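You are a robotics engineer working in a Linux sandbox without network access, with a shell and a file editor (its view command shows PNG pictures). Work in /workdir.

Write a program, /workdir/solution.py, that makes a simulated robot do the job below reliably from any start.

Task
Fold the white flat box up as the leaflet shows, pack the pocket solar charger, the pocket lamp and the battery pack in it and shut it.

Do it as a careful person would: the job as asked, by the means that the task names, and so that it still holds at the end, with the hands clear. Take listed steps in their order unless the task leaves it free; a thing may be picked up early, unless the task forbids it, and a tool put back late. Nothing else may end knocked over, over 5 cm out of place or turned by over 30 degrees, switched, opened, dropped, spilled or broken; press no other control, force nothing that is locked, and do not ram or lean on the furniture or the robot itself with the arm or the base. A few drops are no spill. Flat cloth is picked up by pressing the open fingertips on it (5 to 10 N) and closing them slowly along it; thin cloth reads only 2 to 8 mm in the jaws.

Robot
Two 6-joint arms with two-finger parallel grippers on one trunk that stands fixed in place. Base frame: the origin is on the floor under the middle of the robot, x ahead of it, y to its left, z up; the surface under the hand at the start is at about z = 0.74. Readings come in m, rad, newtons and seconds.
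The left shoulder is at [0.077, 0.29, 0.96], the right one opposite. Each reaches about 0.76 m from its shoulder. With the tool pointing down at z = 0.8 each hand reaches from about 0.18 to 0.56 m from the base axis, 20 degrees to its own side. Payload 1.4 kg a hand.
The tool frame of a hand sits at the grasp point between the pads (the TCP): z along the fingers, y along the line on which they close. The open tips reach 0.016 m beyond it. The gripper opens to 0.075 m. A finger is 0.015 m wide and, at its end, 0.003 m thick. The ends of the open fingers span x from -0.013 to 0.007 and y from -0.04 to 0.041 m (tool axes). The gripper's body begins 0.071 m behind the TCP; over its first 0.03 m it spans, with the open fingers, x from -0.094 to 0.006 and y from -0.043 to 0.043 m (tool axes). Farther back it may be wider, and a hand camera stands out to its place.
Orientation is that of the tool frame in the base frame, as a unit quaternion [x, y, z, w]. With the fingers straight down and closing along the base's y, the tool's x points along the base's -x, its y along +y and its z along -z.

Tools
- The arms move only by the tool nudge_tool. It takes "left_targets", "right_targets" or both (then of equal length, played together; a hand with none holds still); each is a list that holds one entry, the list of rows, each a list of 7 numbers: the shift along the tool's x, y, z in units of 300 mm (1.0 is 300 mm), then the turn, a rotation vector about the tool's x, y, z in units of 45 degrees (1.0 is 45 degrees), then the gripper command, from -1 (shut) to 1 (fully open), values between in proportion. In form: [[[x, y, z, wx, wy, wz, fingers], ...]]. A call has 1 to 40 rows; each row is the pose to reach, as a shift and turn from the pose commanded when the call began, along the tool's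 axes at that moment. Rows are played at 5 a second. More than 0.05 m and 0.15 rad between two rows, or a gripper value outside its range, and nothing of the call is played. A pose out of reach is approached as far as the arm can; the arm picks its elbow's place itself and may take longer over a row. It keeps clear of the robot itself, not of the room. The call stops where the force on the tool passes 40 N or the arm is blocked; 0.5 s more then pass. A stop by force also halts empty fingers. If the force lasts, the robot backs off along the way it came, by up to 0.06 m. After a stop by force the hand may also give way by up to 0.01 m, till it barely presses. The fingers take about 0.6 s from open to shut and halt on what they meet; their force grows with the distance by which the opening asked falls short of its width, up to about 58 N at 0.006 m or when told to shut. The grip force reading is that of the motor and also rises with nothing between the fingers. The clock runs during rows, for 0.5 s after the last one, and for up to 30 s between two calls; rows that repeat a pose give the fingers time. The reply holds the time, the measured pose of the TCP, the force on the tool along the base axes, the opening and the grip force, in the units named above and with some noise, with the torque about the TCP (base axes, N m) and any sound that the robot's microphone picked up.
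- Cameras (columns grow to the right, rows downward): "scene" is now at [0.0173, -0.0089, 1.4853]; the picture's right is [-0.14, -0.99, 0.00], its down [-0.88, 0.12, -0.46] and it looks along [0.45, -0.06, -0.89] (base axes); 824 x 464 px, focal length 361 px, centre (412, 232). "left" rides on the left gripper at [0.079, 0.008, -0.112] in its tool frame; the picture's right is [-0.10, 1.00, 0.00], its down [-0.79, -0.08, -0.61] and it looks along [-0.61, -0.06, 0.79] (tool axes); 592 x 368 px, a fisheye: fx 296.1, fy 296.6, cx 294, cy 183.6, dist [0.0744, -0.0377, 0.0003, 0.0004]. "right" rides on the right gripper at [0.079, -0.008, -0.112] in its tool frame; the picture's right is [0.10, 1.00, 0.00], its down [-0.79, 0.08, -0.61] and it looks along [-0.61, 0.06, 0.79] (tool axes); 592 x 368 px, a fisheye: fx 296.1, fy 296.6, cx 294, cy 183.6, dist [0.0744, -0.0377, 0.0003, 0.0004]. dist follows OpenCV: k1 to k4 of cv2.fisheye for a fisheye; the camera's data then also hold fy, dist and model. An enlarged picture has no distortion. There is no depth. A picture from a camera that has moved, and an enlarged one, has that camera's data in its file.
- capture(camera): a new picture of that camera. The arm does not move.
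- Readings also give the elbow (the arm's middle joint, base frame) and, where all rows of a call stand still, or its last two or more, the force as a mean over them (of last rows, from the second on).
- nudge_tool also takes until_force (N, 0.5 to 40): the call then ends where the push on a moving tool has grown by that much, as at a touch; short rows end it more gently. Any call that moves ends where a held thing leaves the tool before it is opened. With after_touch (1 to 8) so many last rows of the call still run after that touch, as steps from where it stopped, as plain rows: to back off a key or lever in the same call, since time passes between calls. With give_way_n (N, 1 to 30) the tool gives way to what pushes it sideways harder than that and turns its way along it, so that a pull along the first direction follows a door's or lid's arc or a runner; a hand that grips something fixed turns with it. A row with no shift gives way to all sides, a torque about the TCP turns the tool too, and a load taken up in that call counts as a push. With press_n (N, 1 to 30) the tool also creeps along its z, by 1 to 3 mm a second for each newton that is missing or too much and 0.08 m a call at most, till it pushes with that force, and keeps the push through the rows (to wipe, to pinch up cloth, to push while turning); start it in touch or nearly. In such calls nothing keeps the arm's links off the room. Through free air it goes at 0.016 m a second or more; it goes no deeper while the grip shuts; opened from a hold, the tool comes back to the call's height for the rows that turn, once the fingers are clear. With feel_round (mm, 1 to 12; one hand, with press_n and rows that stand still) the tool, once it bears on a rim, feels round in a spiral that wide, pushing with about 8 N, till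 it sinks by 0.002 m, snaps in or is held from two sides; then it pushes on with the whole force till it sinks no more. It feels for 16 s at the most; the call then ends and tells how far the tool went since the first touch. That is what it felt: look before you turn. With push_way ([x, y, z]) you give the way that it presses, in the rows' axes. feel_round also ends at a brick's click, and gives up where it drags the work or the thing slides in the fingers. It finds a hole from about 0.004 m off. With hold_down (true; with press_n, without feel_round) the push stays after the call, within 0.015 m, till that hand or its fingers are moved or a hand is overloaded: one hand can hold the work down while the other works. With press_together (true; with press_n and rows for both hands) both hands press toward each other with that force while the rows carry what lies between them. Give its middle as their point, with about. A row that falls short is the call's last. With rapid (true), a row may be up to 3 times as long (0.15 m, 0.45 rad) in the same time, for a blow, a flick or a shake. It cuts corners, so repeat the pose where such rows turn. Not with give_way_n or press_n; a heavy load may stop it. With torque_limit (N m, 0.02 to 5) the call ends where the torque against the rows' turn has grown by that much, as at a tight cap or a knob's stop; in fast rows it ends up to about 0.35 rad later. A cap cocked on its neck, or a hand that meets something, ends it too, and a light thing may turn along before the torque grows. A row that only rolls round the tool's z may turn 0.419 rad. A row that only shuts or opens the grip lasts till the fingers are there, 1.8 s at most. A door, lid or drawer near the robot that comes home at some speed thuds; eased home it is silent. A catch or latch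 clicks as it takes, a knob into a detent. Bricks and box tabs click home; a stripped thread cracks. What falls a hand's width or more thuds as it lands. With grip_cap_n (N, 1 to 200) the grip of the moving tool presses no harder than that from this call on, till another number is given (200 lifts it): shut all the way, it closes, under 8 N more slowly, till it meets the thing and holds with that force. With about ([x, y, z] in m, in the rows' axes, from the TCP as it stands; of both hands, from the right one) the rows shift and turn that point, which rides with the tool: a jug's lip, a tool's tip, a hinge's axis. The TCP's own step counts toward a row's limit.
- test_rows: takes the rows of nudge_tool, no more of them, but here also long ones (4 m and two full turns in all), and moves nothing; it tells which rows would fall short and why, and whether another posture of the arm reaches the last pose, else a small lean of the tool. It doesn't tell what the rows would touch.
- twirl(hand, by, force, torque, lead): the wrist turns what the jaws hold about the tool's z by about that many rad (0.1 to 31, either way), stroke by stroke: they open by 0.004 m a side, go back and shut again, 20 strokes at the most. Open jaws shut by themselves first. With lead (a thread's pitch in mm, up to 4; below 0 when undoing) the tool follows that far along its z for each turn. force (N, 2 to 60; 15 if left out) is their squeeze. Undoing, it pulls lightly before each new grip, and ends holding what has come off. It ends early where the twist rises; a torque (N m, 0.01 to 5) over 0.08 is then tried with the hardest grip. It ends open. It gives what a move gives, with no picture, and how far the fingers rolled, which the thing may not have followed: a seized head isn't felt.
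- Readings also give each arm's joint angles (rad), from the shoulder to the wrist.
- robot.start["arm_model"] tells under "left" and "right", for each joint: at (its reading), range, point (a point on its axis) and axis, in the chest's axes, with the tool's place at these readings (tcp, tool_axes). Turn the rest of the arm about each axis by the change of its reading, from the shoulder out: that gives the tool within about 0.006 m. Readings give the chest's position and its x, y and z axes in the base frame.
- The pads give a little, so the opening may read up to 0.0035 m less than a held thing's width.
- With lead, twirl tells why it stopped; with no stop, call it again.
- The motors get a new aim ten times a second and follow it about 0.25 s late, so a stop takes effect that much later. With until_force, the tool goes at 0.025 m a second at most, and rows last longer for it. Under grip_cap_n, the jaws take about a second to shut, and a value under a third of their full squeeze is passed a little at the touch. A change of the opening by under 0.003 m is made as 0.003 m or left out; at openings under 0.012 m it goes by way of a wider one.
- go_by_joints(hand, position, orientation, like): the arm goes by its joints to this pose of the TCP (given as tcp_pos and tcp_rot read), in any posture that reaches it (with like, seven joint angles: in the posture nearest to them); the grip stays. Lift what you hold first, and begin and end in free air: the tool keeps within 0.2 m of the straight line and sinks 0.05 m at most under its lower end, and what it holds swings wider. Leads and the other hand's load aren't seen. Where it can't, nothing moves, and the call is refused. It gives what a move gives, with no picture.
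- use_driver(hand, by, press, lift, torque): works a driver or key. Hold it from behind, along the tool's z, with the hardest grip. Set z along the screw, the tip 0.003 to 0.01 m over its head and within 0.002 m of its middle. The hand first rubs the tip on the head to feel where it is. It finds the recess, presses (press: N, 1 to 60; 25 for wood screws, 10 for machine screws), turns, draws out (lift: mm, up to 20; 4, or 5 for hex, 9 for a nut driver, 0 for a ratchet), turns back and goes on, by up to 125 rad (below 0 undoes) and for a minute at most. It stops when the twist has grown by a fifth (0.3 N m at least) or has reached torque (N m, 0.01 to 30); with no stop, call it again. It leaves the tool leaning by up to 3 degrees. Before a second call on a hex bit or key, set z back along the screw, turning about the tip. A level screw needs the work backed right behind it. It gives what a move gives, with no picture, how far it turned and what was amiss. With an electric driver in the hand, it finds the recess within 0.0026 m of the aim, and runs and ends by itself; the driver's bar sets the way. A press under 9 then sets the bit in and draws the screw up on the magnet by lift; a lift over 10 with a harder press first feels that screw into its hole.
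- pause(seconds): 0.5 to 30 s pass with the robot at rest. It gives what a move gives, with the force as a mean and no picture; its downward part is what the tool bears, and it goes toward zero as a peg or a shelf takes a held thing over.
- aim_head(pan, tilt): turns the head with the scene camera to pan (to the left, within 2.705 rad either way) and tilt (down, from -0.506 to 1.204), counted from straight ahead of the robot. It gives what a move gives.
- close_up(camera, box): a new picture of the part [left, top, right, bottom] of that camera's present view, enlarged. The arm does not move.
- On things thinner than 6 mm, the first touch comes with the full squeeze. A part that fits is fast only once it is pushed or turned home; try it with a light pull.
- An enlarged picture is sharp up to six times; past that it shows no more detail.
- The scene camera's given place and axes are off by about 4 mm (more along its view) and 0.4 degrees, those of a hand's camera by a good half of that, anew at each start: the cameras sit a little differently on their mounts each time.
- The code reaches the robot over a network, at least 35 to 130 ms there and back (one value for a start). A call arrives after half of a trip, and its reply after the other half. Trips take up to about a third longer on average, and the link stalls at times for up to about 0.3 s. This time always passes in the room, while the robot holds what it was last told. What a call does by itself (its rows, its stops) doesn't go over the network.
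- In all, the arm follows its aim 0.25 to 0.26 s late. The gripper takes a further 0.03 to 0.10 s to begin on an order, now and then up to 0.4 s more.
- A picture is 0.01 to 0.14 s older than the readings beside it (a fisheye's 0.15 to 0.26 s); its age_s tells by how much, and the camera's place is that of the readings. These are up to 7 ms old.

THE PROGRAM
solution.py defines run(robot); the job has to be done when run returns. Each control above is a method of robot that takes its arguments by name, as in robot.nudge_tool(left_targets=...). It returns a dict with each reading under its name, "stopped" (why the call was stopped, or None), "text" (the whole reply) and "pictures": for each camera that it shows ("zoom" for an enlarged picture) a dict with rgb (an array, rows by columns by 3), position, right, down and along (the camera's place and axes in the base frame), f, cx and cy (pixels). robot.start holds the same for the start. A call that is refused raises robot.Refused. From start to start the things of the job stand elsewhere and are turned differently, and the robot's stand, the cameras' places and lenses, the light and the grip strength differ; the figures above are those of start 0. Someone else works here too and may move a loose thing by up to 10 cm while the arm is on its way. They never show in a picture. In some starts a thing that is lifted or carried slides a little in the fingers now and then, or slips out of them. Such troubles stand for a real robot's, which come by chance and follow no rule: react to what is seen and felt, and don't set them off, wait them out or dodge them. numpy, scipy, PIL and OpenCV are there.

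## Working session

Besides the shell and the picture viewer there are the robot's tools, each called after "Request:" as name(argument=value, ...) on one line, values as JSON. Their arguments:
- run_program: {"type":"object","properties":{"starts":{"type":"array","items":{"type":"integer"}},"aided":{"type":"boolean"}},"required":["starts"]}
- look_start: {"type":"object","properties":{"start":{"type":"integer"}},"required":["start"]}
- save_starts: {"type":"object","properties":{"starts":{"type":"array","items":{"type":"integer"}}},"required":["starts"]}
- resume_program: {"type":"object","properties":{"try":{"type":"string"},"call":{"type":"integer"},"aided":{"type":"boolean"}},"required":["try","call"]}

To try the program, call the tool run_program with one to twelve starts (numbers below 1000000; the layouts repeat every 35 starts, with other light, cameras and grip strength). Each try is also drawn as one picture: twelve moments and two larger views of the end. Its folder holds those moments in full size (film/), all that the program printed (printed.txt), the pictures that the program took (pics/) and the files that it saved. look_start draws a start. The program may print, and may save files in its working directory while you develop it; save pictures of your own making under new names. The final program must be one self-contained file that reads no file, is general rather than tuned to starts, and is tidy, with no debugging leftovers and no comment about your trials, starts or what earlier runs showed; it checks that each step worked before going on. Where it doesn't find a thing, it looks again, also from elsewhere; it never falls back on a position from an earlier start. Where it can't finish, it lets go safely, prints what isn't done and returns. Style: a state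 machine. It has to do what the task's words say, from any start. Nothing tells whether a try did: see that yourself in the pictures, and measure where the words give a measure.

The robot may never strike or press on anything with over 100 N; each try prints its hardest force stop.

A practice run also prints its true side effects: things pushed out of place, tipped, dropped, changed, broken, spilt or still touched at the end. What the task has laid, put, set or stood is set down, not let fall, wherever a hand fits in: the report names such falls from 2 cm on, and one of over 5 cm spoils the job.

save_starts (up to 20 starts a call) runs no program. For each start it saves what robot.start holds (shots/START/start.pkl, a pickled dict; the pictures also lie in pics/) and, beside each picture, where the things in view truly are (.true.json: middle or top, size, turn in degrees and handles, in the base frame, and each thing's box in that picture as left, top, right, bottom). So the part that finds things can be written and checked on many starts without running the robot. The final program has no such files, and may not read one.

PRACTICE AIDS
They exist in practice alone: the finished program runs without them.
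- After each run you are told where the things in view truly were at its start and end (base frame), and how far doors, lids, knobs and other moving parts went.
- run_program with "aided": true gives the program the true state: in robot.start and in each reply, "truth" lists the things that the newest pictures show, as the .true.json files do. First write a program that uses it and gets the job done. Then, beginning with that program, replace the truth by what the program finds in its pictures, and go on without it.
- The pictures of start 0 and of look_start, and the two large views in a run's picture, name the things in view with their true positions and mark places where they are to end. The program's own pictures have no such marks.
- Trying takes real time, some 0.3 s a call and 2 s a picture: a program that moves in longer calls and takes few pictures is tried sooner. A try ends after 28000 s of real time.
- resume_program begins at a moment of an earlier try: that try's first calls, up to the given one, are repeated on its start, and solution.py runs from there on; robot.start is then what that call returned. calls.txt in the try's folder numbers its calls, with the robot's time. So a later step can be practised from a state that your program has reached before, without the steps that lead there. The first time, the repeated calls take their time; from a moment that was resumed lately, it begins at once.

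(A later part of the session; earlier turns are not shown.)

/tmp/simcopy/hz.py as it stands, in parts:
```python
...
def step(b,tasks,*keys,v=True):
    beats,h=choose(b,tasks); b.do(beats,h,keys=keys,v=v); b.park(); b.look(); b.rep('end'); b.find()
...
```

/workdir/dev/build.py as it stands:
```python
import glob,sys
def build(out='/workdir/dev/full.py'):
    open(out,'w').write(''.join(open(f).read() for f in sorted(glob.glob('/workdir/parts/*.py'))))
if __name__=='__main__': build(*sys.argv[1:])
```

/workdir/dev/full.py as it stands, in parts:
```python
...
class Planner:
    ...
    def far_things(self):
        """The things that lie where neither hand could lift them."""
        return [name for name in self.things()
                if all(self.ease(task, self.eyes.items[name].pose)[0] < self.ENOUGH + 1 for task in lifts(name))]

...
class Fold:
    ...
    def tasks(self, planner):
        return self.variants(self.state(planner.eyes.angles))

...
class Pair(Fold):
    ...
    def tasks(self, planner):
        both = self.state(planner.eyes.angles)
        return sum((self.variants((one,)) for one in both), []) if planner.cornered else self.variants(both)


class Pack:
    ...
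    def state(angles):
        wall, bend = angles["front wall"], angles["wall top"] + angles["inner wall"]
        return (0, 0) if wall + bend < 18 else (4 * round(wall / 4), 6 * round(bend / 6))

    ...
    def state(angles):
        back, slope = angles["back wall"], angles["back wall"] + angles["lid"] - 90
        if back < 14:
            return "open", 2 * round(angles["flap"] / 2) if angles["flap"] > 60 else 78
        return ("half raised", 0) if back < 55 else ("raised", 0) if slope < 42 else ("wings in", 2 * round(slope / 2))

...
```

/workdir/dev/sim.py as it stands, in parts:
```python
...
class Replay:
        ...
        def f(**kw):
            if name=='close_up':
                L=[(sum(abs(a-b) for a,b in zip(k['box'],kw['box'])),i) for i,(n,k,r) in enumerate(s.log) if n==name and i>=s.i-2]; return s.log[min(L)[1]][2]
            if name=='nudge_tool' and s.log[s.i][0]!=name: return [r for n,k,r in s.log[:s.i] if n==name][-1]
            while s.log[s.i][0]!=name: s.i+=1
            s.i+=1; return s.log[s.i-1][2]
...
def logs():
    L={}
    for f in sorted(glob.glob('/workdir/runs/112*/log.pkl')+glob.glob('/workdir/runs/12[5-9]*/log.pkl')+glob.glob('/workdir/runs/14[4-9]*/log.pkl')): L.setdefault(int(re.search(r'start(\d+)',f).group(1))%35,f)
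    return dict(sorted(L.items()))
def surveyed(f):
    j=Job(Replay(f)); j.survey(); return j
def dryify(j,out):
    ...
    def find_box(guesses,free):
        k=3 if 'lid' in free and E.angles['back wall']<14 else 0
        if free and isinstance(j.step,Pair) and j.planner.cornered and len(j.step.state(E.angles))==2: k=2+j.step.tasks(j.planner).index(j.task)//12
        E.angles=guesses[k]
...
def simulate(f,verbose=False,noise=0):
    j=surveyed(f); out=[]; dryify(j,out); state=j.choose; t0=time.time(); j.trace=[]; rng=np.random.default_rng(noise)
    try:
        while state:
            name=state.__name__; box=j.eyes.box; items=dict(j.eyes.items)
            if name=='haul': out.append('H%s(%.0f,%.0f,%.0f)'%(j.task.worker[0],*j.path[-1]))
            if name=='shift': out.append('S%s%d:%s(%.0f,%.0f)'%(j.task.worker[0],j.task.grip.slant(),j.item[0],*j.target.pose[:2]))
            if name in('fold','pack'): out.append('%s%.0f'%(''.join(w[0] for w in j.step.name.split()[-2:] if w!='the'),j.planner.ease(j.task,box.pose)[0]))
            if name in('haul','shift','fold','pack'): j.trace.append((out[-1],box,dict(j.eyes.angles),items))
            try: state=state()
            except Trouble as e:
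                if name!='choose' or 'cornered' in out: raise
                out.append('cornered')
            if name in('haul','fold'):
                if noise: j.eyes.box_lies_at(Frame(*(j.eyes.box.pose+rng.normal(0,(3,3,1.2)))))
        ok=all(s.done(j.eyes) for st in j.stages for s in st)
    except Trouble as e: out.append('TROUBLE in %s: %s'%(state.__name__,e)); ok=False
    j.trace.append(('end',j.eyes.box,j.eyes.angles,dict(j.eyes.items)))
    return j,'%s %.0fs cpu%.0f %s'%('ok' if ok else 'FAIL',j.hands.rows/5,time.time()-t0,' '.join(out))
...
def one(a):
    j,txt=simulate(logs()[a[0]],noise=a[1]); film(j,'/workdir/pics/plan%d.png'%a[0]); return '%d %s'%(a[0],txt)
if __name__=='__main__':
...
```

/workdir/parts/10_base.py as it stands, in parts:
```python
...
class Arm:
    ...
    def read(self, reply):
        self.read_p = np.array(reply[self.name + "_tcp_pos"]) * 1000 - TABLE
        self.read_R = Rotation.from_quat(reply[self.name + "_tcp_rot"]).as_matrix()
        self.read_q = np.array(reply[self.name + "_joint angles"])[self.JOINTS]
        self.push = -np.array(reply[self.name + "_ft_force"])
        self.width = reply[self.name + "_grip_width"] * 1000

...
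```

```bash
cd /workdir; cat parts/30_plan.py
```

```text
# ---------------------------------------------------------------------------------------------------- the planning

def solid(points, radii=0):
    """Balls as rows of x, y, z and radius."""
    return np.c_[points, np.broadcast_to(radii, len(points))]


class Task:
    """A skill given to one hand, with the poses that stand for it when places are compared."""

    def __init__(self, beats, worker, grip=None):
        self.beats, self.worker, self.grip, self.failures = beats, worker, grip, 0
        self.hands = (worker, OTHER[worker])
        self.poses, self.pairs = ([], []), set()
        last, index = [Way(), Way()], [None, None]
        for beat in beats:
            for i in range(max(map(len, beat.ways))):
                for role, ways in enumerate(beat.ways):
                    if i < len(ways):
                        last[role] = follow(last[role], ways[i])
                        index[role] = self.keep(role, last[role])
                if None not in index:
                    self.pairs.add(tuple(index))
            if beat.leave:
                index[0 if beat.ways[0] else 1] = None
        self.balls = np.concatenate([solid(Arm.hand(*way[:3]), Arm.RADII[:Arm.HAND]) for way in sum(self.poses, [])])

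    def keep(self, role, way):
        for i, known in enumerate(self.poses[role]):
            if np.linalg.norm(known.p - way.p) < 14 and np.trace(known.R.T @ way.R) > 1 + 2 * cosd(7):
                if np.linalg.norm(way.force) > np.linalg.norm(known.force):
                    self.poses[role][i] = known._replace(force=way.force)
                return i
        self.poses[role].append(way)
        return len(self.poses[role]) - 1

    def gap_to(self, places, points):
        """For many places: the least room between the hands and some points."""
        return (KDTree(points).query(placed(np.atleast_2d(places), self.balls[:, :3]))[0] - self.balls[:, 3]).min(1)

    def low_balls(self, frame):
        low = self.balls[self.balls[:, 2] - self.balls[:, 3] < 26]
        return solid(frame.outer(low[:, :3]), low[:, 3])

    def ease(self, arms, room, places, least=0):
        """For many places: the degrees left to the joints' limits, or less where room is short. Rough under least."""
        ease, alive, spin = np.full(len(places), 20.0), np.arange(len(places)), spins(places)

        def tip(way):
            return spin[alive] @ way.p + places[alive] * (1, 1, 0), spin[alive] @ way.R

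        def joints(role, way):
            return arms[self.hands[role]].posture(*tip(way))[1]

        def figure(role, way):
            arm, pose = arms[self.hands[role]], tip(way)
            return arm.balls(*pose, way.gap, arm.posture(*pose)[2])

        def elbow_room(role, way):
            balls = figure(role, way)
            space = room.clearance(balls, np.linalg.norm(way.force))
            return (np.minimum(space, lookup(room.inside, balls[:, :2]).min(1) - 3) if way.force[2] < -2.5 else space) / 2

        def between_arms(a, b):
            return apart(figure(0, self.poses[0][a]), figure(1, self.poses[1][b])) / 2 - 3

        everyone = [(role, way) for role in (0, 1) for way in self.poses[role]]
        for test, cases in ((joints, [case for k in range(4) for case in everyone[k::4]]), (elbow_room, everyone),
                            (between_arms, self.pairs)):
            for case in cases:
                if len(alive):
                    ease[alive] = np.minimum(ease[alive], test(*case))
                    alive = alive[ease[alive] > least]
        return ease - 4 * self.failures


def tasks_of(skills):
    return [Task(beats, hand) for beats in skills for hand in HANDS]


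def grip_tasks(grips):
    return [Task(grip.take + grip.let, hand, grip) for grip in grips for hand in HANDS]


@functools.lru_cache(None)
def lifts(name, tilts=(0, 15, 30), skews=(None,)):
    return grip_tasks([item_grip(ITEMS[name].size, *how) for how in itertools.product(tilts, (0, 1), skews)])


def box_grips(angles):
    """The ways to hold the box in its present shape. A raised lid is in the way of all."""
    if angles["back wall"] > 55:
        return []
    standing = [side for side, name in SIDES.items() if angles[name + " side"] > 68]
    flat = [side for side, name in SIDES.items() if angles[name + " side"] < 14]
    return side_grips(standing) + ear_grips(flat) + (front_grips() if angles["front wall"] > 80 else [])


def grid(*axes):
    return np.stack(np.meshgrid(*axes, indexing="ij"), -1).astype(float)


def swept(shapes, balls=()):
    """The distance of each cell of the plan from some outlines and balls."""
    mask = empty_plan()
    for shape in shapes:
        paint_hull(mask, cells(shape), 1)
    for ball in balls:
        cv2.circle(mask, tuple(np.int32(cells(ball[:3]).round()).tolist()), int(round(ball[3] / CELL)), 1, -1)
    return distance_from(mask)


class Planner:
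    """Chooses skills, places for the box with the hauls that lead there, and places for things in the way."""

    ENOUGH, GOOD = 1.5, 5
    TAKE, STEP_SERVED, THING_IN_THE_WAY = 9, 22, 25

    def __init__(self, arms, eyes):
        self.arms, self.eyes, self.room = arms, eyes, eyes.room
        self.stuck, self.cornered = set(), False

    def ease(self, task, places, least=0):
        return task.ease(self.arms, self.room, np.atleast_2d(places), least)

    def best_ease(self, tasks, places):
        ease = np.zeros(len(places))
        for task in tasks:
            poor = np.flatnonzero(ease < 2 * self.GOOD)
            if len(poor):
                ease[poor] = np.maximum(ease[poor], self.ease(task, places[poor], self.GOOD - 2))
        return ease

    def things(self):
        """The outlines of the things that still lie on the table."""
        return {name: frame.outer(block(ITEMS[name].size)) for name, frame in self.eyes.items.items()
                if not self.eyes.in_tray(frame)}

    def touched(self, task, frame):
        return [name for name, points in self.things().items() if task.gap_to(frame.pose, points)[0] < 5]

    def pick(self, tasks, frame):
        """The best of some tasks at one place, or None. A box that can no longer be hauled leaves little choice."""
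        least = self.ENOUGH if box_grips(self.eyes.angles) else -15
        rated = [(ease, self.touched(task, frame), task) for task in tasks for ease in self.ease(task, frame.pose, least)
                 if ease > least]
        rated = [(min(ease, 14) + ease / 10 - 7 * len(names), task) for ease, names, task in rated
                 if self.stuck.isdisjoint(names)]
        return max(rated, key=lambda r: r[0])[1] if rated else None

    def margins(self, places):
        """How far the box keeps from other things and from the platform, and its middle from the table's edge."""
        points = placed(places, footprint(self.eyes.angles))
        middle = placed(places, [(u, v, 0) for u in (-20, 95) for v in (-55, 55)])
        return np.stack([self.room.distance(points).min(1) - 16, points[..., 0].min(1) - 175,
                         lookup(self.room.inside, middle).min(1) - 15], -1)

    def crowding(self, places, margin, names=ITEMS):
        """How many of some things lie within a margin of the box."""
        middle = Frame(450, -200, 0)
        near = swept([middle.outer(outline) for outline in outlines(self.eyes.angles).values()]) < margin
        count, spin = np.zeros(len(places)), spins(places)
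        for points in [points for name, points in self.things().items() if name in names]:
            count += lookup(near, middle.outer((points[::2] - (places * (1, 1, 0))[:, None]) @ spin)).any(1)
        return count

    def haul_costs(self, mesh, start, grips):
        """Seconds to each place of a mesh, and the way back from it. Layer 0 is the box let go, the others held."""
        places, size = mesh.reshape(-1, 3), mesh[..., 0].size
        margins = self.margins(places)
        allowed = np.flatnonzero((margins >= np.minimum(margins[start] - 3, 0)).all(1))
        toll, index = np.zeros(size), np.arange(size).reshape(mesh.shape[:3])
        toll[allowed] = (3 * self.crowding(places[allowed], 10) + 40 * self.crowding(places[allowed], 10, self.stuck)
                         - np.minimum(margins[allowed], 0).sum(1) / 10)
        edges = [([start], [start], [1])]
        for layer, task in enumerate(grips, 1):
            ease = np.zeros(size)
            ease[allowed] = self.ease(task, places[allowed])
            held = np.flatnonzero(ease > self.ENOUGH)
            strain = np.maximum(2 * self.GOOD - ease, 0)
            if not len(held):
                continue
            touches = task.gap_to(places[held], np.concatenate([[up(-99)], *self.things().values()])) < 5
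            cost = self.TAKE + strain[held] + self.THING_IN_THE_WAY * touches + max(task.grip.slant() - 30, 0)
            edges.append((held, held + layer * size, cost))
            for shift in list(itertools.product((-1, 0, 1), repeat=3))[:13]:
                beside = np.roll(index, shift, (0, 1, 2)).ravel()[held]
                ok = (ease[beside] > self.ENOUGH) & (abs(places[beside] - places[held])[:, :2].max(1) < 21)
                a, b = held[ok], beside[ok]
                cost = np.linalg.norm(vec(0.2, 0.2, 0.35) * shift) + (toll + strain / 10)[[a, b]].mean(0)
                edges.append((a + layer * size, b + layer * size, cost))
        a, b, cost = map(np.concatenate, zip(*edges))
        graph = sparse.csr_matrix((cost, (a, b)), shape=[size * (len(grips) + 1)] * 2)
        cost, back = dijkstra(graph, directed=False, indices=start, return_predecessors=True)
        return cost[:size] - np.minimum(margins, 0).sum(1), back

    def hauls(self, stages):
        """Hauls to a place that serves the first stage, and as many of the next as pays. Gives them and the tasks.

        A stage is a list of steps in free order, and a step a list of tasks to choose from.
        """
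        pose, grips = self.eyes.box.pose, grip_tasks(box_grips(self.eyes.angles))
        mesh = grid(np.arange(220, 640, 20) + (pose[0] + 10) % 20 - 10, np.arange(-460, 260, 20) + (pose[1] + 10) % 20 - 10,
                    np.arange(-180, 180, 10) + (pose[2] + 180) % 10)
        places = mesh.reshape(-1, 3)
        start = np.linalg.norm(places - pose, axis=1).argmin()
        cost, back = self.haul_costs(mesh, start, grips)
        cost[start] = np.inf
        alive = np.flatnonzero(np.isfinite(cost))
        for margin, names in ((30, ITEMS), (30, self.stuck), (70, self.stuck), (110, self.stuck), (150, self.stuck)):
            cost[alive] += self.THING_IN_THE_WAY * self.crowding(places[alive], margin, names)
        worth = np.full(len(places), -np.inf)
        for k, stage in enumerate(stages):
            eases = np.array([self.best_ease(tasks, places[alive]) for tasks in stage])
            served = eases > self.GOOD - 2
            gain = (served * (self.STEP_SERVED / len(stage) ** 0.5 - 2.5 * np.maximum(2 * self.GOOD - eases, 0))).sum(0)
            worth[alive] = worth[alive] + gain if k else np.where(served.any(0), gain - cost[alive], -np.inf)
            alive = alive[served.all(0)]
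            if not len(alive):
                break
        if not np.isfinite(worth.max()):
            self.cornered = True
            raise Trouble("no place for the box is within reach")
        nodes = [worth.argmax()]
        while nodes[0] != start:
            nodes.insert(0, back[nodes[0]])
        legs = [(grips[layer - 1], places[np.array(list(leg)) % len(places)])
                for layer, leg in itertools.groupby(nodes, lambda node: node // len(places)) if layer]
        end = Frame(*places[nodes[-1]])
        return legs, [task for stage in stages[:2] for tasks in stage for task in [self.pick(tasks, end)] if task]

    def sweep(self, legs, tasks, frame):
        """The distance of each cell from what some hauls, and then some tasks, pass over."""
        frames = [frame] + [Frame(*pose) for _, path in legs for pose in fine_path(path)]
        balls = [task.low_balls(Frame(*path[end])) for task, path in legs for end in (0, -1)]
        balls += [task.low_balls(frames[-1]) for task in tasks]
        shapes = [f.outer(outline) for f in frames for outline in outlines(self.eyes.angles).values()]
        return swept(shapes, np.concatenate(balls) if balls else ())

    def in_the_way(self, legs, tasks):
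        """The things that the first of some hauls, or else the first of some tasks, would touch."""
        if not legs:
            under = self.sweep([], [], self.eyes.box) == 0
            return self.touched(tasks[0], self.eyes.box) + [n for n, p in self.things().items() if lookup(under, p).any()]
        (task, path), there = legs[0], self.sweep([], [], self.eyes.box)
        passed, end = self.sweep(legs[:1], [], self.eyes.box), self.sweep([], [], Frame(*path[-1]))
        return [name for name, points in self.things().items()
                if lookup(passed, points).min() < min(9, lookup(there, points).min() - 2) or lookup(end, points).min() < 15
                or name in self.touched(task, self.eyes.box)]

    def clutter(self, name):
        """Points on the other things and on the box's raised panels."""
        card = self.eyes.box.outer(footprint(self.eyes.angles))
        return np.concatenate([card[card[:, 2] > 8], [up(-99)]] + [p for n, p in self.things().items() if n != name])

    def takes(self, name, tasks):
        """Those of some grips that can take a thing where it lies, each with its ease."""
        frame, clutter = self.eyes.items[name], self.clutter(name)
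        rated = [(min(self.ease(task, frame.pose)[0], 2 * task.gap_to(frame.pose, clutter)[0] + 8), task) for task in tasks]
        return [(ease, task) for ease, task in rated if ease >= self.ENOUGH]

    def far_things(self):
        """The things that lie where neither hand could lift them."""
        return [name for name in self.things()
                if all(self.ease(task, self.eyes.items[name].pose)[0] < self.ENOUGH + 1 for task in lifts(name))]

    def free_places(self, name):
        """Places on the table and in view where a thing can lie clear of all else."""
        others = swept([self.eyes.box.outer(o) for o in outlines(self.eyes.angles).values()]
                       + [points for n, points in self.things().items() if n != name])
        places = grid(np.arange(220, 700, 20), np.arange(-640, 340, 20), np.arange(-180, 180, 30)).reshape(-1, 3)
        points = placed(places, block(ITEMS[name].size))
        return places[np.min([lookup(self.room.inside, points) - 26, lookup(self.room.in_view, points) - 12,
                              self.room.distance(points) - 25, lookup(others, points) - 24], 0).min(1) > 0]

    def handiness(self, name, places):
        """For many places: the ease with which a thing would be lifted there."""
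        handy, clutter = np.zeros(len(places)), self.clutter(name)
        for task in lifts(name):
            ease = self.ease(task, places) - task.grip.slant() / 10
            better = np.flatnonzero(ease > np.minimum(handy, 8) + 0.5)
            better = better[task.gap_to(places[better], clutter) > 6] if len(better) else better
            handy[better] = ease[better]
        return handy

    def shift(self, name, keep_clear):
        """A grip for a thing and a handy place for it out of the way, or None."""
        places, clutter = self.free_places(name), self.clutter(name)
        clear = lookup(keep_clear, placed(places, block(ITEMS[name].size))).min(1)
        handy = self.handiness(name, places)
        far = np.linalg.norm(places[:, :2] - self.eyes.items[name].pose[:2], axis=1)
        worth = (np.minimum(clear, 60) + 5 * np.minimum(handy, 8) - far / 20
                 + np.minimum(np.linalg.norm(places[:, :2] - (420, -40), axis=1), 400) / 5)
        usable = (handy > 2) & (clear > 16)
        places, worth = places[usable], worth[usable]
        for tasks in (lifts(name, (0, 15, 30, -15, 42)), lifts(name, (36, 46, 53), (0, -14, 14)), lifts(name, (46, 53), (-27, 27))):
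            takes, ratings = self.takes(name, tasks) if len(places) else [], []
            for ease, task in takes:
                ease = np.minimum(self.ease(task, places), ease)
                possible = (ease > self.ENOUGH) & (task.gap_to(places, clutter) > 3)
                ratings.append(np.where(possible, worth + 3 * np.minimum(ease, 8) - task.grip.slant() / 3, -np.inf))
            if np.isfinite(ratings).any():
                take, place = np.unravel_index(np.argmax(ratings), np.shape(ratings))
                return takes[take][1], Frame(*places[place])
        self.stuck.add(name)


def fine_path(path):
    """The poses of a haul, with its corners rounded and at most five degrees between them."""
    path = np.c_[path[:, :2], np.degrees(np.unwrap(np.radians(path[:, 2])))]
    middles = (path[:-1] + path[1:]) / 2
    corners = (middles[:-1] + 2 * path[1:-1] + middles[1:]) / 4
    return np.array([path[0], *(pose for pair in zip(middles, [*corners, path[-1]]) for pose in pair)])
```

```bash
cd /workdir; cat parts/25_play.py; ps -o pid,etime,time,cmd -C python3.13; ls -la runs/*/log.pkl | wc -l
```

```text
def item_grip(size, tilt, back, skew=None):
    """A grip across a thing that lies along its frame's x axis. With a skew it is a stretch for the thing's near end."""
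    width, slack = size[1], abs(skew or 0) * 0.8
    R = tool(180 * back + (skew or 0), tilt)
    u, z = (9 - tilt / 4, 4 + max(drop(R, 0) - 2, 0)) if skew is None else (10, 6 + drop(R, 0))
    p, wide = rz(180 * back) @ vec(u, (skew or 0) * -0.14, z), min(width + 22 + slack, 75)
    take = [Beat([(p + up(75), R, wide), (p + up(40),)], settle=True),
            Beat([(p,)] + still(4, width - 5), step=12, jaws=(width - 4.5, width + 2.5 + slack))]
    return Grip(take, Way(p + up(28), R, width - 5),
                [Beat([(p + up(12),), (p + up(2 if skew is None else 0),), ()], step=8),
                 Beat(still(3, min(width + 7 + slack, 75)) + [(p + up(75),)], step=25)])


# ---------------------------------------------------------------------------------------------------- the hands

class Hands(Body):
    """Plays skills, and finds ways through free air between them."""

    def __init__(self, robot):
        super().__init__(robot)
        self.room = None

    def sweep(self, hand, q, stops, gap):
        """Fingertip poses along which the joints turn evenly from stop to stop, never dipping between them."""
        arm, ways = self.arms[hand], []
        for stop in stops:
            goal, low = arm.posture(stop.p, stop.R)[0], min(arm.true_tip(q)[0][2], stop.p[2])
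            for share in np.linspace(0, 1, int(abs(goal - q).max() / 0.12) + 2)[1:-1]:
                p, R = arm.true_tip(q + share * (goal - q))
                ways.append(Way(np.maximum(p, (-np.inf, -np.inf, low)), R, gap))
            ways.append(Way(stop.p, stop.R, gap))
            q = goal
        return ways

    def route(self, hand, goal, over=110):
        """The ways from where a hand is to a pose, over the things on the table and clear of the other arm."""
        arm, other = self.arms[hand], self.arms[OTHER[hand]].figure()
        here = arm.aim
        if np.linalg.norm((goal.p - here.p)[:2]) < 40 and np.linalg.norm(turn_of(here.R.T @ goal.R)) < 0.5:
            return [goal]
        ends = [Way(np.maximum(w.p, (-np.inf, -np.inf, over)), w.R) for w in (here, goal)]
        ends = [high if arm.posture(high.p, high.R)[1] > 1 else w for high, w in zip(ends, (here, goal))]
        first, last = arm.posture(ends[0].p, here.R)[0], arm.posture(*ends[1][:2])[0]

        def midway(share, rise=0, pull=0, swerve=0):
            p, R = arm.true_tip(first + share * (last - first) + swerve)
            return Way(np.maximum(p, (-np.inf, -np.inf, over)) + up(rise) - pull * unit((p - arm.points[0]) * (1, 1, 0)), R)

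        bends = itertools.product((((0.25, 0.75), 0), ((0.25, 0.75), 60), ((0.45, 0.95), 30), ((0.05, 0.55), 30)),
                                  (50, 100, 0, 160, 220, -50))
        swerves = np.random.default_rng(0).normal(size=(200, 6)) * np.linspace(0.15, 0.5, 200)[:, None]
        detours = itertools.chain([[]], ([midway(share, rise, pull) for share in shares] for (shares, rise), pull in bends),
                                  ([midway(share, swerve=swerve) for share in (0.2, 0.7)] for swerve in swerves),
                                  [[arm.rest()]])
        best = None
        for tried, detour in enumerate(detours):
            ways = [Way(ends[0].p, here.R)] + self.sweep(hand, first, detour + ends[1:], goal.gap)
            p, R = np.array([w.p for w in ways]), np.array([w.R for w in ways])
            _, joints, corners = arm.posture(p, R)
            balls, slack = arm.balls(p, R, 50, corners), joints.min() - min(joints[0], joints[-1], 0)
            room = min(apart(balls, other).min() - 10, 10 * slack if slack > -0.3 else -np.inf,
                       self.room.clearance(balls).min() if self.room else np.inf)
            if best is None or room > best[0] + 3:
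                best = room, ways
            if best[0] > (12 if tried < 24 else 0):
                break
        if best[0] < -15:
            raise Trouble("the %s hand finds no free way" % hand)
        return best[1] + [goal]

    def go(self, hand, goal):
        self.move({hand: self.route(hand, goal)})
        self.arms[hand].anchor()
        self.arms[hand].parked = False

    def stand_aside(self, hand):
        for swing in (35, 78):
            self.go(hand, self.arms[hand].aside(swing))

    def park(self, *hands):
        for hand in hands or HANDS:
            arm = self.arms[hand]
            if arm.aim.p[2] > 310:
                self.go(hand, arm.aside(40))
            if not arm.parked:
                self.go(hand, arm.rest())
                arm.parked = True

    def let_go(self):
        """Wherever the hands are: stop pushing, open what they hold and draw them back."""
        busy = {h: arm for h, arm in self.arms.items() if not arm.parked}
        for arm in busy.values():
            arm.restart()
        if busy:
            self.move({h: [Way()] * 2 + [Way(gap=max(arm.gap, arm.width + 24 * (arm.width > 0.8)))] * 4
                       for h, arm in busy.items()})
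        for hand in 2 * sorted(busy, key=lambda h: -busy[h].aim.p[2]):
            with contextlib.suppress(Trouble):
                self.draw_back(hand)

    def draw_back(self, hand):
        p, R = self.arms[hand].aim[:2]
        if p[2] < 95:
            back = p - 35 * R[:, 2]
            self.move({hand: [Way(back), Way(np.maximum(back, (-np.inf, -np.inf, 100)))]}, 20)
        self.park(hand)

    def play(self, beats, worker, check=None):
        """Play a skill. The check is made as soon as a hand has settled over its work."""
        for beat in beats:
            ways = {h: w for h, w in zip((worker, OTHER[worker]), beat.ways) if w}
            arm = self.arms[next(iter(ways))]
            if beat.when and not beat.when(self, arm):
                continue
            for hand, (first, *_) in ways.items():
                if self.arms[hand].parked:
                    self.go(hand, first)
            self.move(ways, beat.step)
            if beat.settle:
                self.settle(list(ways))
                if check:
                    check = check()
            if beat.wait:
                self.wait(beat.wait)
            if beat.jaws and not beat.jaws[0] <= arm.width <= beat.jaws[1]:
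                raise Trouble("the %s jaws read %.1f mm" % (arm.name, arm.width))
            if beat.leave:
                self.park(arm.name)
  PID     ELAPSED     TIME CMD
61
```

```bash
cd /workdir/dev; cat bg.sh; kill 17858 17845; sleep 1; pgrep -af sim.py; cat hz.py | head -20; free -m; cat > t0.py <<'E'
import re
s=open('sim.py').read()
s=s.replace("k=2+j.step.tasks(j.planner).index(j.task)//12","k=2+j.step.tasks(j.planner).index(j.last_task)//12")
s=s.replace("            try: state=state()\n","            j.last_task=j.task or getattr(j,'last_task',None)\n            if verbose: print(name,out[-1:],round(time.time()-t0),flush=True)\n            try: state=state()\n")
s=s.replace("j,txt=simulate(logs()[a[0]],noise=a[1])","j,txt=simulate(logs()[a[0]],verbose=os.environ.get('V'),noise=a[1])")
open('sim.py','w').write(s)
E
python3 t0.py; cd ..; python3 dev/build.py; cd dev; V=1 N=1 timeout 200 python3 sim.py 33 | tail -40
```

```text
#!/bin/bash
# offline planner check on a frozen copy, one core
rm -rf /tmp/simcopy; mkdir /tmp/simcopy; cd /workdir/dev; cp full.py sim.py /tmp/simcopy/; sed "s#sys.path.insert(0,'/workdir/dev')#sys.path.insert(0,'/tmp/simcopy')#" hz.py > /tmp/simcopy/hz.py
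cd /tmp/simcopy; sed -i 's/Pool(2)/Pool(1)/' sim.py; OMP_NUM_THREADS=1 nohup nice -n 15 python3 sim.py "$@" > /tmp/sim.txt 2>&1 &
"""dev harness on top of parts/"""
import sys,os,pickle; sys.path.insert(0,'/workdir/dev')
from full import *
np.set_printoptions(precision=1,suppress=True,linewidth=200)
SHORT={'right side':'rs','left side':'ls','right front ear':'rfe','left front ear':'lfe','right back ear':'rbe','left back ear':'lbe','front wall':'fw','wall top':'wt','inner wall':'iw','back wall':'bw','lid':'lid','right lid wing':'rw','left lid wing':'lw','lid flap':'fl'}
CAL={'left':vec(0.2,0.3,0.5,3.7,-0.4,-2.0, 19.7,2.2,-4.2, 0.8,-0.8,0),'right':vec(0.2,-0.1,0.5,0,0.9,-0.1, 3.6,1.4,-3.3, -0.1,-0.4,0)}
class NoRoom:
    def clearance(s,balls,push=0):
        b=balls[...,:17,:]; r=Arm.RADII[:17]
        return np.minimum((np.hypot(np.maximum(b[...,0]-170,0),np.maximum(b[...,2]-130,0))-r).min(-1)-2*push,2*((b[...,2]-r)[...,4:13].min(-1)-3))
class Dev(Hands):
    def __init__(s,robot,cal=True):
        Hands.__init__(s,robot); s.n=0; s.truth={}; s.note(robot.start); s.scene={k:v for k,v in robot.start['pictures']['scene'].items() if k!='rgb'}
        s.room=NoRoom()
        for h,a in s.arms.items():
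            c=CAL[h]*cal; a.errors[:12]=np.r_[np.radians(c[:6]),c[6:9],np.radians(c[9:])]; a.restart()
        s.find()
    def note(s,r):
        for t in r.get('truth') or []: s.truth[t['name'].replace('white flat box ','')]=t
    def call(s,name,**kw):
               total        used        free      shared  buff/cache   available
Mem:            3984         332        3443          13         442        3652
Swap:              0           0           0
choose ['Hl(478,-39,-67)'] 142
haul ['Hl(478,-19,-67)'] 146
inspect ['Hl(478,-19,-67)'] 146
choose ['Hl(478,-19,-67)'] 146
haul ['Hl(480,-42,-67)'] 150
inspect ['Hl(480,-42,-67)'] 150
choose ['Hl(480,-42,-67)'] 150
haul ['Hr(464,-26,-60)'] 154
inspect ['Hr(464,-26,-60)'] 154
choose ['Hr(464,-26,-60)'] 154
haul ['Hr(466,-39,-61)'] 159
inspect ['Hr(466,-39,-61)'] 159
choose ['Hr(466,-39,-61)'] 159
haul ['Hr(462,-57,-62)'] 163
inspect ['Hr(462,-57,-62)'] 163
choose ['Hr(462,-57,-62)'] 163
haul ['Hr(461,-38,-61)'] 167
inspect ['Hr(461,-38,-61)'] 167
choose ['Hr(461,-38,-61)'] 167
haul ['Hr(459,-57,-61)'] 171
inspect ['Hr(459,-57,-61)'] 171
choose ['Hr(459,-57,-61)'] 171
haul ['Hl(477,-18,-72)'] 175
inspect ['Hl(477,-18,-72)'] 175
choose ['Hl(477,-18,-72)'] 175
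haul ['Hl(477,-22,-64)'] 179
inspect ['Hl(477,-22,-64)'] 179
choose ['Hl(477,-22,-64)'] 179
haul ['Hl(461,-62,-64)'] 184
inspect ['Hl(461,-62,-64)'] 184
choose ['Hl(461,-62,-64)'] 184
haul ['Hr(483,-43,-64)'] 188
inspect ['Hr(483,-43,-64)'] 188
choose ['Hr(483,-43,-64)'] 188
haul ['Hr(464,-62,-66)'] 192
inspect ['Hr(464,-62,-66)'] 192
choose ['Hr(464,-62,-66)'] 192
haul ['Hr(467,-44,-67)'] 197
inspect ['Hr(467,-44,-67)'] 197
choose ['Hr(467,-44,-67)'] 197
```

```bash
cd /workdir/dev; (V=1 N=1 timeout 70 python3 sim.py 33 | grep -v -e ^choose -e ^inspect | head -40) & (N=1 timeout 150 python3 sim.py 22 ; N=1 timeout 150 python3 sim.py 34); wait; python3 - <<'E'
from sim import *
print(logs()[33]); j=surveyed(logs()[33]); print(j.eyes.box.pose,{n:f.pose for n,f in j.eyes.items.items()}, j.planner.far_things())
E
```

```text
22 ok 969s cpu39 Hr(317,-270,-6) Sr15:l(320,-500) Sr42:b(420,-480) Hr(398,-247,-5) rs11 Sl0:s(280,-20) Hr(453,-263,116) Hr(473,-242,166) ls5 Hr(433,-123,-135) re14 cornered Sr42:b(240,-420) Hr(390,-200,-53) Hr(362,-185,16) le10 le2 Sr15:s(420,-460) Hr(373,-186,77) li8 f12 Hr(311,-98,-24) rw11 lw13 l9 bp14 Hr(331,-133,45) sc20 l6 l6
shift ['Sl46:l(600,100)'] 0
fold ['ls4'] 1
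haul ['Hr(472,-193,152)'] 5
fold ['rs12'] 5
haul ['Hr(407,-108,-47)'] 8
fold ['re12'] 8
shift ['Sr46:s(580,-540)'] 11
shift ['Sr53:l(580,-420)'] 14
haul ['Hr(465,-28,113)'] 17
fold ['le8'] 17
fold ['li7'] 18
fold ['f6'] 18
haul ['Hr(396,-31,14)'] 22
fold ['rw20'] 23
fold ['lw19'] 23
pack ['sc20'] 23
pack ['l20'] 23
haul ['Hr(467,-32,-66)'] 27
haul ['Hr(485,-37,-66)'] 32
haul ['Hr(466,-60,-66)'] 36
haul ['Hr(465,-43,-67)'] 42
haul ['Hr(466,-63,-67)'] 46
haul ['Hr(468,-40,-67)'] 51
haul ['Hr(465,-58,-67)'] 55
haul ['Hr(468,-41,-66)'] 60
haul ['Hr(468,-25,-67)'] 64
34 ok 729s cpu36 Hl(418,-76,-19) rs11 ls10 Hl(414,-50,-58) re11 Hl(432,-90,32) le12 Hr(412,-131,62) li8 lw17 f20 Hr(368,-155,113) rw14 sc20 l19 bp20 Hr(372,-78,84) l6 l6
/workdir/runs/145_start138/log.pkl
[ 531.  -215.   171.5] {'solar charger': array([493.3,  48.7, 132. ]), 'lamp': array([615.9,  10.2,  99.7]), 'battery pack': array([724. ,  92.9,  97.2])} ['lamp', 'battery pack']
```

```bash
cd /workdir; ls runs/145_start138/ runs/145_start138/pics | head -30; cat runs/145_start138/printed.txt | head; ls shots | head -50
```

```text
runs/145_start138/:
calls.txt
film
film.png
log.pkl
pics
printed.txt
solution.py

runs/145_start138/pics:
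000_left.json
000_left.png
000_right.json
000_right.png
000_scene.json
000_scene.png
005_scene.json
005_scene.png
006_zoom.json
006_zoom.png
007_scene.json
007_scene.png
008_zoom.json
008_zoom.png
009_scene.json
009_scene.png
011_scene.json
011_scene.png
012_zoom.json
012_zoom.png
[-1.5  0.  -0.5] [-1.6 -0.6 -0. ] [-2.1  0.3  1.3] [-0.1 -0.1  0.2] 8
0
1
10
11
12
13
14
15
16
17
18
19
2
20
21
22
23
24
25
26
27
28
29
3
30
31
32
33
34
35
36
37
38
39
4
5
6
7
8
9
```

Request:
look_start(start=138)

```text
clock: 0.0
left_tcp_pos: [0.2836, 0.4334, 1.0131]
left_tcp_rot: [-0.001, 1.0, 0.009, 0.002]
left_ft_force: [1.0, 1.0, 0.3]
left_wrist_torque: [0.01, -0.02, 0.02]
left_grip_width: 0.0749
left_gripper_force: 0.1
left_joint angles: [-0.454, 0.099, 0.0, 1.59, 1.442, 1.585, -0.454]
left_elbow: [0.1021, 0.32, 1.2229]
right_tcp_pos: [0.2939, -0.1588, 1.0076]
right_tcp_rot: [0.0, 1.0, 0.003, 0.0]
right_ft_force: [-0.4, 1.4, -0.7]
right_wrist_torque: [0.03, -0.01, 0.0]
right_grip_width: 0.0749
right_gripper_force: 0.1
right_joint angles: [0.468, 0.154, 0.0, 1.55, 1.436, 1.566, 0.468]
right_elbow: [0.1141, -0.2728, 1.2211]
chest position: [0.0001, -0.0, 0.9601]
chest axes: [[1.0, 0.0, 0.0], [0.0, 1.0, 0.0], [0.0, 0.0, 1.0]]
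head pan, tilt: [-0.401, 0.881]
pictures: runs/168_start138/pics/000_scene.png, runs/168_start138/pics/000_right.png, runs/168_start138/pics/000_left.png
```

View /workdir/runs/168_start138/pics/000_scene.png

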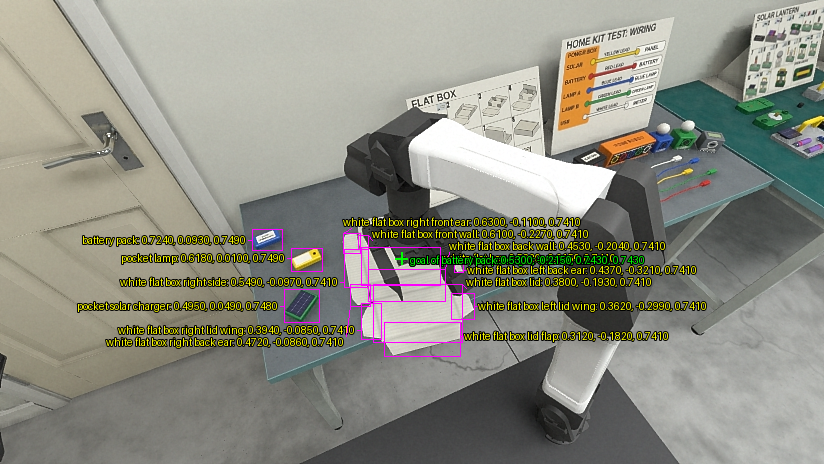

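```bash
cd /workdir; sed -n 1,374p parts/10_base.py
```

```text
"""Fold a flat mailer box, pack three things in it and shut it.

Lengths are in millimetres, angles in degrees and forces in newtons unless a name says otherwise. Places are in
the robot's base frame, with z counted from the table top. The box has its own frame: u runs from the middle of
its floor toward the lid, and v to the left of that.
"""
import contextlib
import copy
import functools
import itertools
import re
from collections import namedtuple

import cv2
import numpy as np
from scipy import ndimage, optimize, sparse
from scipy.sparse.csgraph import dijkstra
from scipy.spatial import KDTree
from scipy.spatial.transform import Rotation

TABLE = np.array([0, 0, 740.0])
HANDS = ("left", "right")
OTHER = {"left": "right", "right": "left"}


class Trouble(Exception):
    """A step did not go as planned."""


# ---------------------------------------------------------------------------------------------------- geometry

def vec(*a):
    return np.array(a, float)


def unit(v):
    return np.asarray(v, float) / np.linalg.norm(v)


def turn(rotvec):
    return cv2.Rodrigues(np.asarray(rotvec, float))[0]


def turn_of(matrix):
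    return Rotation.from_matrix(matrix).as_rotvec()


def rx(degrees):
    return turn([np.radians(degrees), 0, 0])


def ry(degrees):
    return turn([0, np.radians(degrees), 0])


def rz(degrees):
    return turn([0, 0, np.radians(degrees)])


def cosd(degrees):
    return np.cos(np.radians(degrees))


def sind(degrees):
    return np.sin(np.radians(degrees))


def wrap(degrees):
    return (degrees + 180) % 360 - 180


def up(height):
    return vec(0, 0, height)


MIRROR = np.diag([1.0, -1.0, 1.0])
TIP = up(16)


def tool(heading, tilt=0, lean=0):
    """A hand that points down with its camera toward heading, tipped that way by tilt and toward -y by lean."""
    return rx(lean) @ rz(heading) @ ry(tilt) @ rx(180)


Way = namedtuple("Way", "p R gap force", defaults=(None, None, None, (0, 0, 0)))
Way.__doc__ = "Fingertip place, hand orientation, opening and push. None keeps the former value."


def follow(last, way):
    return Way(*(old if new is None else np.asarray(new, float) for old, new in zip(last, way)))


class Frame:
    """A place on the table with a heading. With side = 1 its y axis is mirrored."""

    def __init__(self, x, y, yaw, side=-1):
        self.pose = vec(x, y, yaw)
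        self.origin = vec(x, y, 0)
        self.flip = MIRROR if side > 0 else np.eye(3)
        self.axes = rz(yaw) @ self.flip

    def outer(self, p):
        return self.origin + np.asarray(p, float) @ self.axes.T

    def inner(self, p):
        return (p - self.origin) @ self.axes

    def ways(self, ways):
        return [Way(None if w.p is None else self.outer(w.p), None if w.R is None else self.axes @ w.R @ self.flip,
                    w.gap, self.axes @ vec(*w.force)) for w in ways]


def spins(poses):
    """The rotation matrices of many poses (x, y, yaw)."""
    return Rotation.from_rotvec(np.radians(poses[:, 2:]) * up(1)).as_matrix()


def placed(poses, points):
    """The points of a frame, for many poses of that frame."""
    return np.asarray(points, float) @ spins(poses).transpose(0, 2, 1) + (poses * (1, 1, 0))[:, None]


# ---------------------------------------------------------------------------------------------------- the arms

class Arm:
    """One arm: its kinematics, the errors of its readings, what it was last told and what it last read."""

    JOINTS = [0, 1, 3, 4, 5, 6]
    STIFFNESS = vec(80, 80, 80, 10, 10, 10) * 1000
    FRICTION = vec(3.5, 5, 3, 3.5, 4, 3.5) / 1000

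    def __init__(self, name, start):
        model = start["arm_model"][name]
        chest = np.array(start["chest position"]) * 1000 - TABLE
        self.name, self.side = name, 1 if name == "left" else -1
        self.home = np.array(model["at"])[self.JOINTS]
        self.points = np.array(model["point"])[self.JOINTS] * 1000 + chest
        self.axes = np.array([unit(a) for a in np.array(model["axis"])[self.JOINTS]])
        self.limits = np.array(model["range"])[self.JOINTS]
        self.tcp = np.array(model["tcp"]) * 1000 + chest
        u, _, v = np.linalg.svd(np.array(model["tool_axes"]).T)
        self.tool = u @ v
        self.errors = np.zeros(18)
        self.read(start)
        self.gap, self.parked = self.width, False
        self.told = (self.read_p, self.read_R)
        self.restart()

    def read(self, reply):
        self.read_p = np.array(reply[self.name + "_tcp_pos"]) * 1000 - TABLE
        self.read_R = Rotation.from_quat(reply[self.name + "_tcp_rot"]).as_matrix()
        self.read_q = np.array(reply[self.name + "_joint angles"])[self.JOINTS]
        self.push = -np.array(reply[self.name + "_ft_force"])
        self.width = reply[self.name + "_grip_width"] * 1000

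    def restart(self):
        """Aim at where the hand is, without any push."""
        self.q = self.joints()
        self.heading = np.zeros(6)
        self.aim = Way(*self.true_tip(self.q), self.gap, np.zeros(3))

    def anchor(self):
        """Commands are relative and drift: in free air, take up what the readings differ from the plan."""
        p, R = self.chain(self.q)[:2]
        self.told = (self.told[0] + 0.8 * (self.read_p - p), turn(0.8 * turn_of(self.read_R @ R.T)) @ self.told[1])

    def chain(self, q):
        R, t, points, axes = np.eye(3), np.zeros(3), [], []
        for point, axis, angle in zip(self.points, self.axes, q - self.home):
            points.append(R @ point + t)
            axes.append(R @ axis)
            step = turn(axis * angle)
            t, R = t + R @ (point - step @ point), R @ step
        return R @ self.tcp + t, R @ self.tool, np.array(points), np.array(axes)

    def inverse(self, p, R, q, offset=0):
        for _ in range(40):
            at, facing, points, axes = self.chain(q + offset)
            miss = np.r_[p - at, 200 * turn_of(R @ facing.T)]
            if np.linalg.norm(miss) < 0.02:
                break
            J = np.r_[np.cross(axes, at - points).T, 200 * axes.T]
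            step = np.linalg.solve(J.T @ J + 10 * np.eye(6), J.T @ miss)
            q = np.clip(q + step * min(1, 0.4 / abs(step).max()), *self.limits.T)
        return q, np.linalg.norm(miss)

    def joints(self):
        return self.inverse(self.read_p, self.read_R, self.read_q)[0]

    def true_tip(self, q, errors=None):
        """Errors: six joint offsets, shift and turn of the arm's foot, shift and turn of its camera."""
        e = self.errors if errors is None else errors
        p, R = self.chain(q + e[:6])[:2]
        mount, foot = turn(e[9:12]), self.points[0]
        return foot + e[6:9] + mount @ (p + R @ TIP - foot), mount @ R

    def tip(self):
        return self.true_tip(self.joints())

    def solve(self, p, R, q):
        e = self.errors
        mount, foot = turn(e[9:12]), self.points[0]
        return self.inverse(foot + mount.T @ (p - R @ TIP - e[6:9] - foot), mount.T @ R, q, e[:6])

    def plan(self, ways, step):
        """Commands that lead the fingertip through the ways, allowing for the joints' softness and friction."""
        commands, last, q, heading = [], self.aim, self.q, self.heading
        for way in ways:
            way = follow(last, way)
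            spin = turn_of(last.R.T @ way.R)
            n = int(np.ceil(max(np.linalg.norm(way.p - last.p) / step, np.linalg.norm(spin) / 0.135,
                                np.linalg.norm(way.force - last.force) / 5, 1) - 1e-9))
            for share in np.arange(1, n + 1) / n:
                p, force = last.p + share * (way.p - last.p), last.force + share * (way.force - last.force)
                before = q
                q, miss = self.solve(p, last.R @ turn(spin * share), q)
                if miss > (6 if share == 1 else 30):
                    raise Trouble("the %s hand cannot reach %s" % (self.name, p.round()))
                heading = np.clip(heading + (q - before) / self.FRICTION, -1, 1)
                at, R, points, axes = self.chain(q)
                lead = np.cross(axes, at + R @ TIP - points) @ force / self.STIFFNESS + heading * self.FRICTION
                commands.append((*self.chain(np.clip(q + lead, *self.limits.T))[:2], float(way.gap)))
            last = way
        return commands, (last, q, heading)

    def rows(self, commands):
        p, R = self.told
        return [[*map(float, R.T @ (q - p) / 300), *map(float, turn_of(R.T @ S) / (np.pi / 4)),
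                 float(np.clip(gap / 37.5 - 1, -1, 1))] for q, S, gap in commands]

    def posture(self, p, R):
        """For many fingertip poses: the joints, the degrees left to their nearest limit, and the arm's corners."""
        upper, fore, foot = 264, 252.3, self.points[0] + self.errors[6:9]
        wrist = p - R @ vec(44, 0, 182.3)
        swing = np.arctan2(wrist[..., 1] - foot[1], wrist[..., 0] - foot[0])
        out = np.stack([np.cos(swing), np.sin(swing), 0 * swing], -1)
        across = np.cross(up(1), out)
        pitch = np.arctan2((R[..., 2] * out).sum(-1), R[..., 2, 2]) % (2 * np.pi)

        def toward(angle):
            return out * np.sin(angle)[..., None] + up(1) * np.cos(angle)[..., None]

        pivot = np.cross(across, toward(pitch))
        knuckle, shoulder = wrist - 74 * toward(pitch), foot + 20 * out + up(40.9)
        span = knuckle - shoulder
        bend = np.arccos(np.clip(((span ** 2).sum(-1) - upper ** 2 - fore ** 2) / (2 * upper * fore), -1, 1))
        lift = (np.arctan2((span * out).sum(-1), span[..., 2])
                - np.arctan2(fore * np.sin(bend), upper + fore * np.cos(bend)))
        yaw = np.arccos(np.clip(-self.side * (R[..., 2] * across).sum(-1), -1, 1))
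        roll = self.side * np.arctan2((R[..., 1] * pivot).sum(-1), (R[..., 0] * pivot).sum(-1))
        q = np.stack([-self.side * swing, lift, bend + 0.2405, pitch - lift - bend - 0.2405, yaw, roll], -1)
        q = q - self.errors[:6]
        room = np.minimum(np.minimum(q - self.limits[:, 0], self.limits[:, 1] - q).min(-1),
                          np.minimum((bend - 0.35) / 2, lift + 0.45))
        elbow, crook = shoulder + upper * toward(lift), knuckle - 245 * toward(lift + bend + 0.2405)
        return q, np.degrees(room), (shoulder, elbow, crook, knuckle, wrist, pivot)

    RADII = vec(9, 9, 15, 15, 3, 3, 3, 3, 38, 38, 33, 17, 10, 34, 43, 44, 38, 48, 72, 70, 50, 50, 55)
    FINGERS, HAND, BELOW_ELBOW = 4, 13, 17

    @staticmethod
    def hand(p, R, gap):
        """The middles of the balls that stand for the hand."""
        balls = vec((-3, gap / 2, -6), (-3, -gap / 2, -6), (-10, gap / 2, -32), (-10, -gap / 2, -32),
                    *itertools.product((3, -91), (-40, 40), (-90,)),
                    (-25, 0, -85), (-70, 0, -85), (-44, 0, -130), (85, 0, -136), (30, 0, -136))
        return p[..., None, :] + balls @ np.swapaxes(R, -1, -2)

    def balls(self, p, R, gap, corners):
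        """The middles of the balls that stand for the hand and the arm."""
        shoulder, elbow, crook, knuckle, wrist, pivot = corners
        arm = [wrist + 10 * pivot, wrist - 54 * pivot] + [knuckle + k * (crook - knuckle) for k in (0, .25, .5, .78)]
        arm += [elbow + k * (shoulder - elbow) for k in (0, .3, .6, .9)]
        return np.concatenate([self.hand(p, R, gap), np.stack(arm, -2)], -2)

    def figure(self):
        """The balls as the arm stands now."""
        p, R = self.tip()
        return self.balls(p, R, self.width, self.posture(p, R)[2])

    def rest(self):
        """A pose beside the table's middle, out of the head camera's view of it."""
        return Way(self.points[0] * (1, 1, 0) + vec(190, 165 * self.side, 190), tool(180 + 40 * self.side), 60)

    def aside(self, swing):
        """A pose over the tallest things, swung outward so that the table's end is in view too."""
        return Way(self.points[0] * (1, 1, 0) + rz(swing * self.side) @ vec(280, 0, 320), tool(180 + swing * self.side, 25), 60)


def apart(a, b):
    """The room between two arms, given by their balls."""
    distance = np.linalg.norm(a[..., :, None, :] - b[..., None, :, :], axis=-1)
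    return (distance - Arm.RADII - Arm.RADII[:, None]).min((-1, -2))


def between(a, b, share):
    return a[0] + share * (b[0] - a[0]), a[1] @ turn(share * turn_of(a[1].T @ b[1])), b[2]


def strides(a, b, longest):
    angle = np.linalg.norm(turn_of(a[1].T @ b[1]))
    return int(np.ceil(max(np.linalg.norm(b[0] - a[0]) / longest, angle * 330 / longest, 1)))


class Body:
    """Both arms behind one interface."""

    def __init__(self, robot):
        self.robot = robot
        self.arms = {h: Arm(h, robot.start) for h in HANDS}
        self.clicked = False

    def call(self, name, **arguments):
        try:
            reply = getattr(self.robot, name)(**arguments)
        except self.robot.Refused as refusal:
            raise Trouble("%s was refused: %s" % (name, refusal))
        if "left_tcp_pos" in reply:
            for arm in self.arms.values():
                arm.read(reply)
        self.clicked |= bool(re.search(r"heard.*click", reply["text"]))
        return reply

    def figures(self):
        return [arm.figure() for arm in self.arms.values()]

    def wait(self, seconds):
        self.call("pause", seconds=seconds)

    def settle(self, hands):
        for _ in range(2):
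            for h in hands:
                self.arms[h].anchor()
            self.move({h: [Way()] for h in hands})

    def move(self, ways, step=45):
        """Lead the fingertips through their ways together. A hand without ways keeps its pose and its push."""
        plans = {h: self.arms[h].plan(w, step) for h, w in ways.items() if w}
        count = max(len(commands) for commands, _ in plans.values())
        standing = {h: (*arm.told, arm.gap) for h, arm in self.arms.items()}
        todo = {h: plans[h][0] + plans[h][0][-1:] * (count - len(plans[h][0])) for h in plans}
        stops = 0
        while count:
            rows, origin = {h: [] for h in todo}, []
            last = {h: self.arms[h].told for h in todo}
            for i in range(count):
                n = min(max(strides(last[h], todo[h][i], 9 if stops and not i else 49) for h in todo), 40)
                far = max(np.linalg.norm(turn_of(self.arms[h].told[1].T @ todo[h][i][1])) for h in todo)
                if origin and (len(origin) + n > 40 or far > 2.9):
                    break
                for h in todo:
                    rows[h] += [between(last[h], todo[h][i], k / n) for k in range(1, n + 1)]
                    last[h] = todo[h][i]
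                origin += [i] * n
            reply = self.call("nudge_tool", **{h + "_targets": [self.arms[h].rows(rows[h])] for h in rows})
            done = origin[-1] + 1
            for h in rows:
                self.arms[h].told, self.arms[h].gap = last[h][:2], last[h][2]
            short = max(map(float, re.findall(r"short by (\d+\.\d+) m", reply["text"])), default=0)
            if reply["stopped"] or short > 0.012:
                why = reply["stopped"] or "a pose was out of reach"
                stops += 0.15 if "left the tool" in why else 1 if "force on the tool" in why else 2
                for h, arm in self.arms.items():
                    arm.told = (arm.read_p, arm.read_R)
                    todo.setdefault(h, [standing[h]] * count)
                if stops >= 2:
                    for arm in self.arms.values():
                        arm.restart()
                    raise Trouble(why)
                row = re.search(r"row (\d+)", why)
                done = origin[min(int(row.group(1)), len(origin)) - 1] if row else done - 1
            todo, count = {h: commands[done:] for h, commands in todo.items()}, count - done
        for h, (_, state) in plans.items():
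            self.arms[h].aim, self.arms[h].q, self.arms[h].heading = state
```

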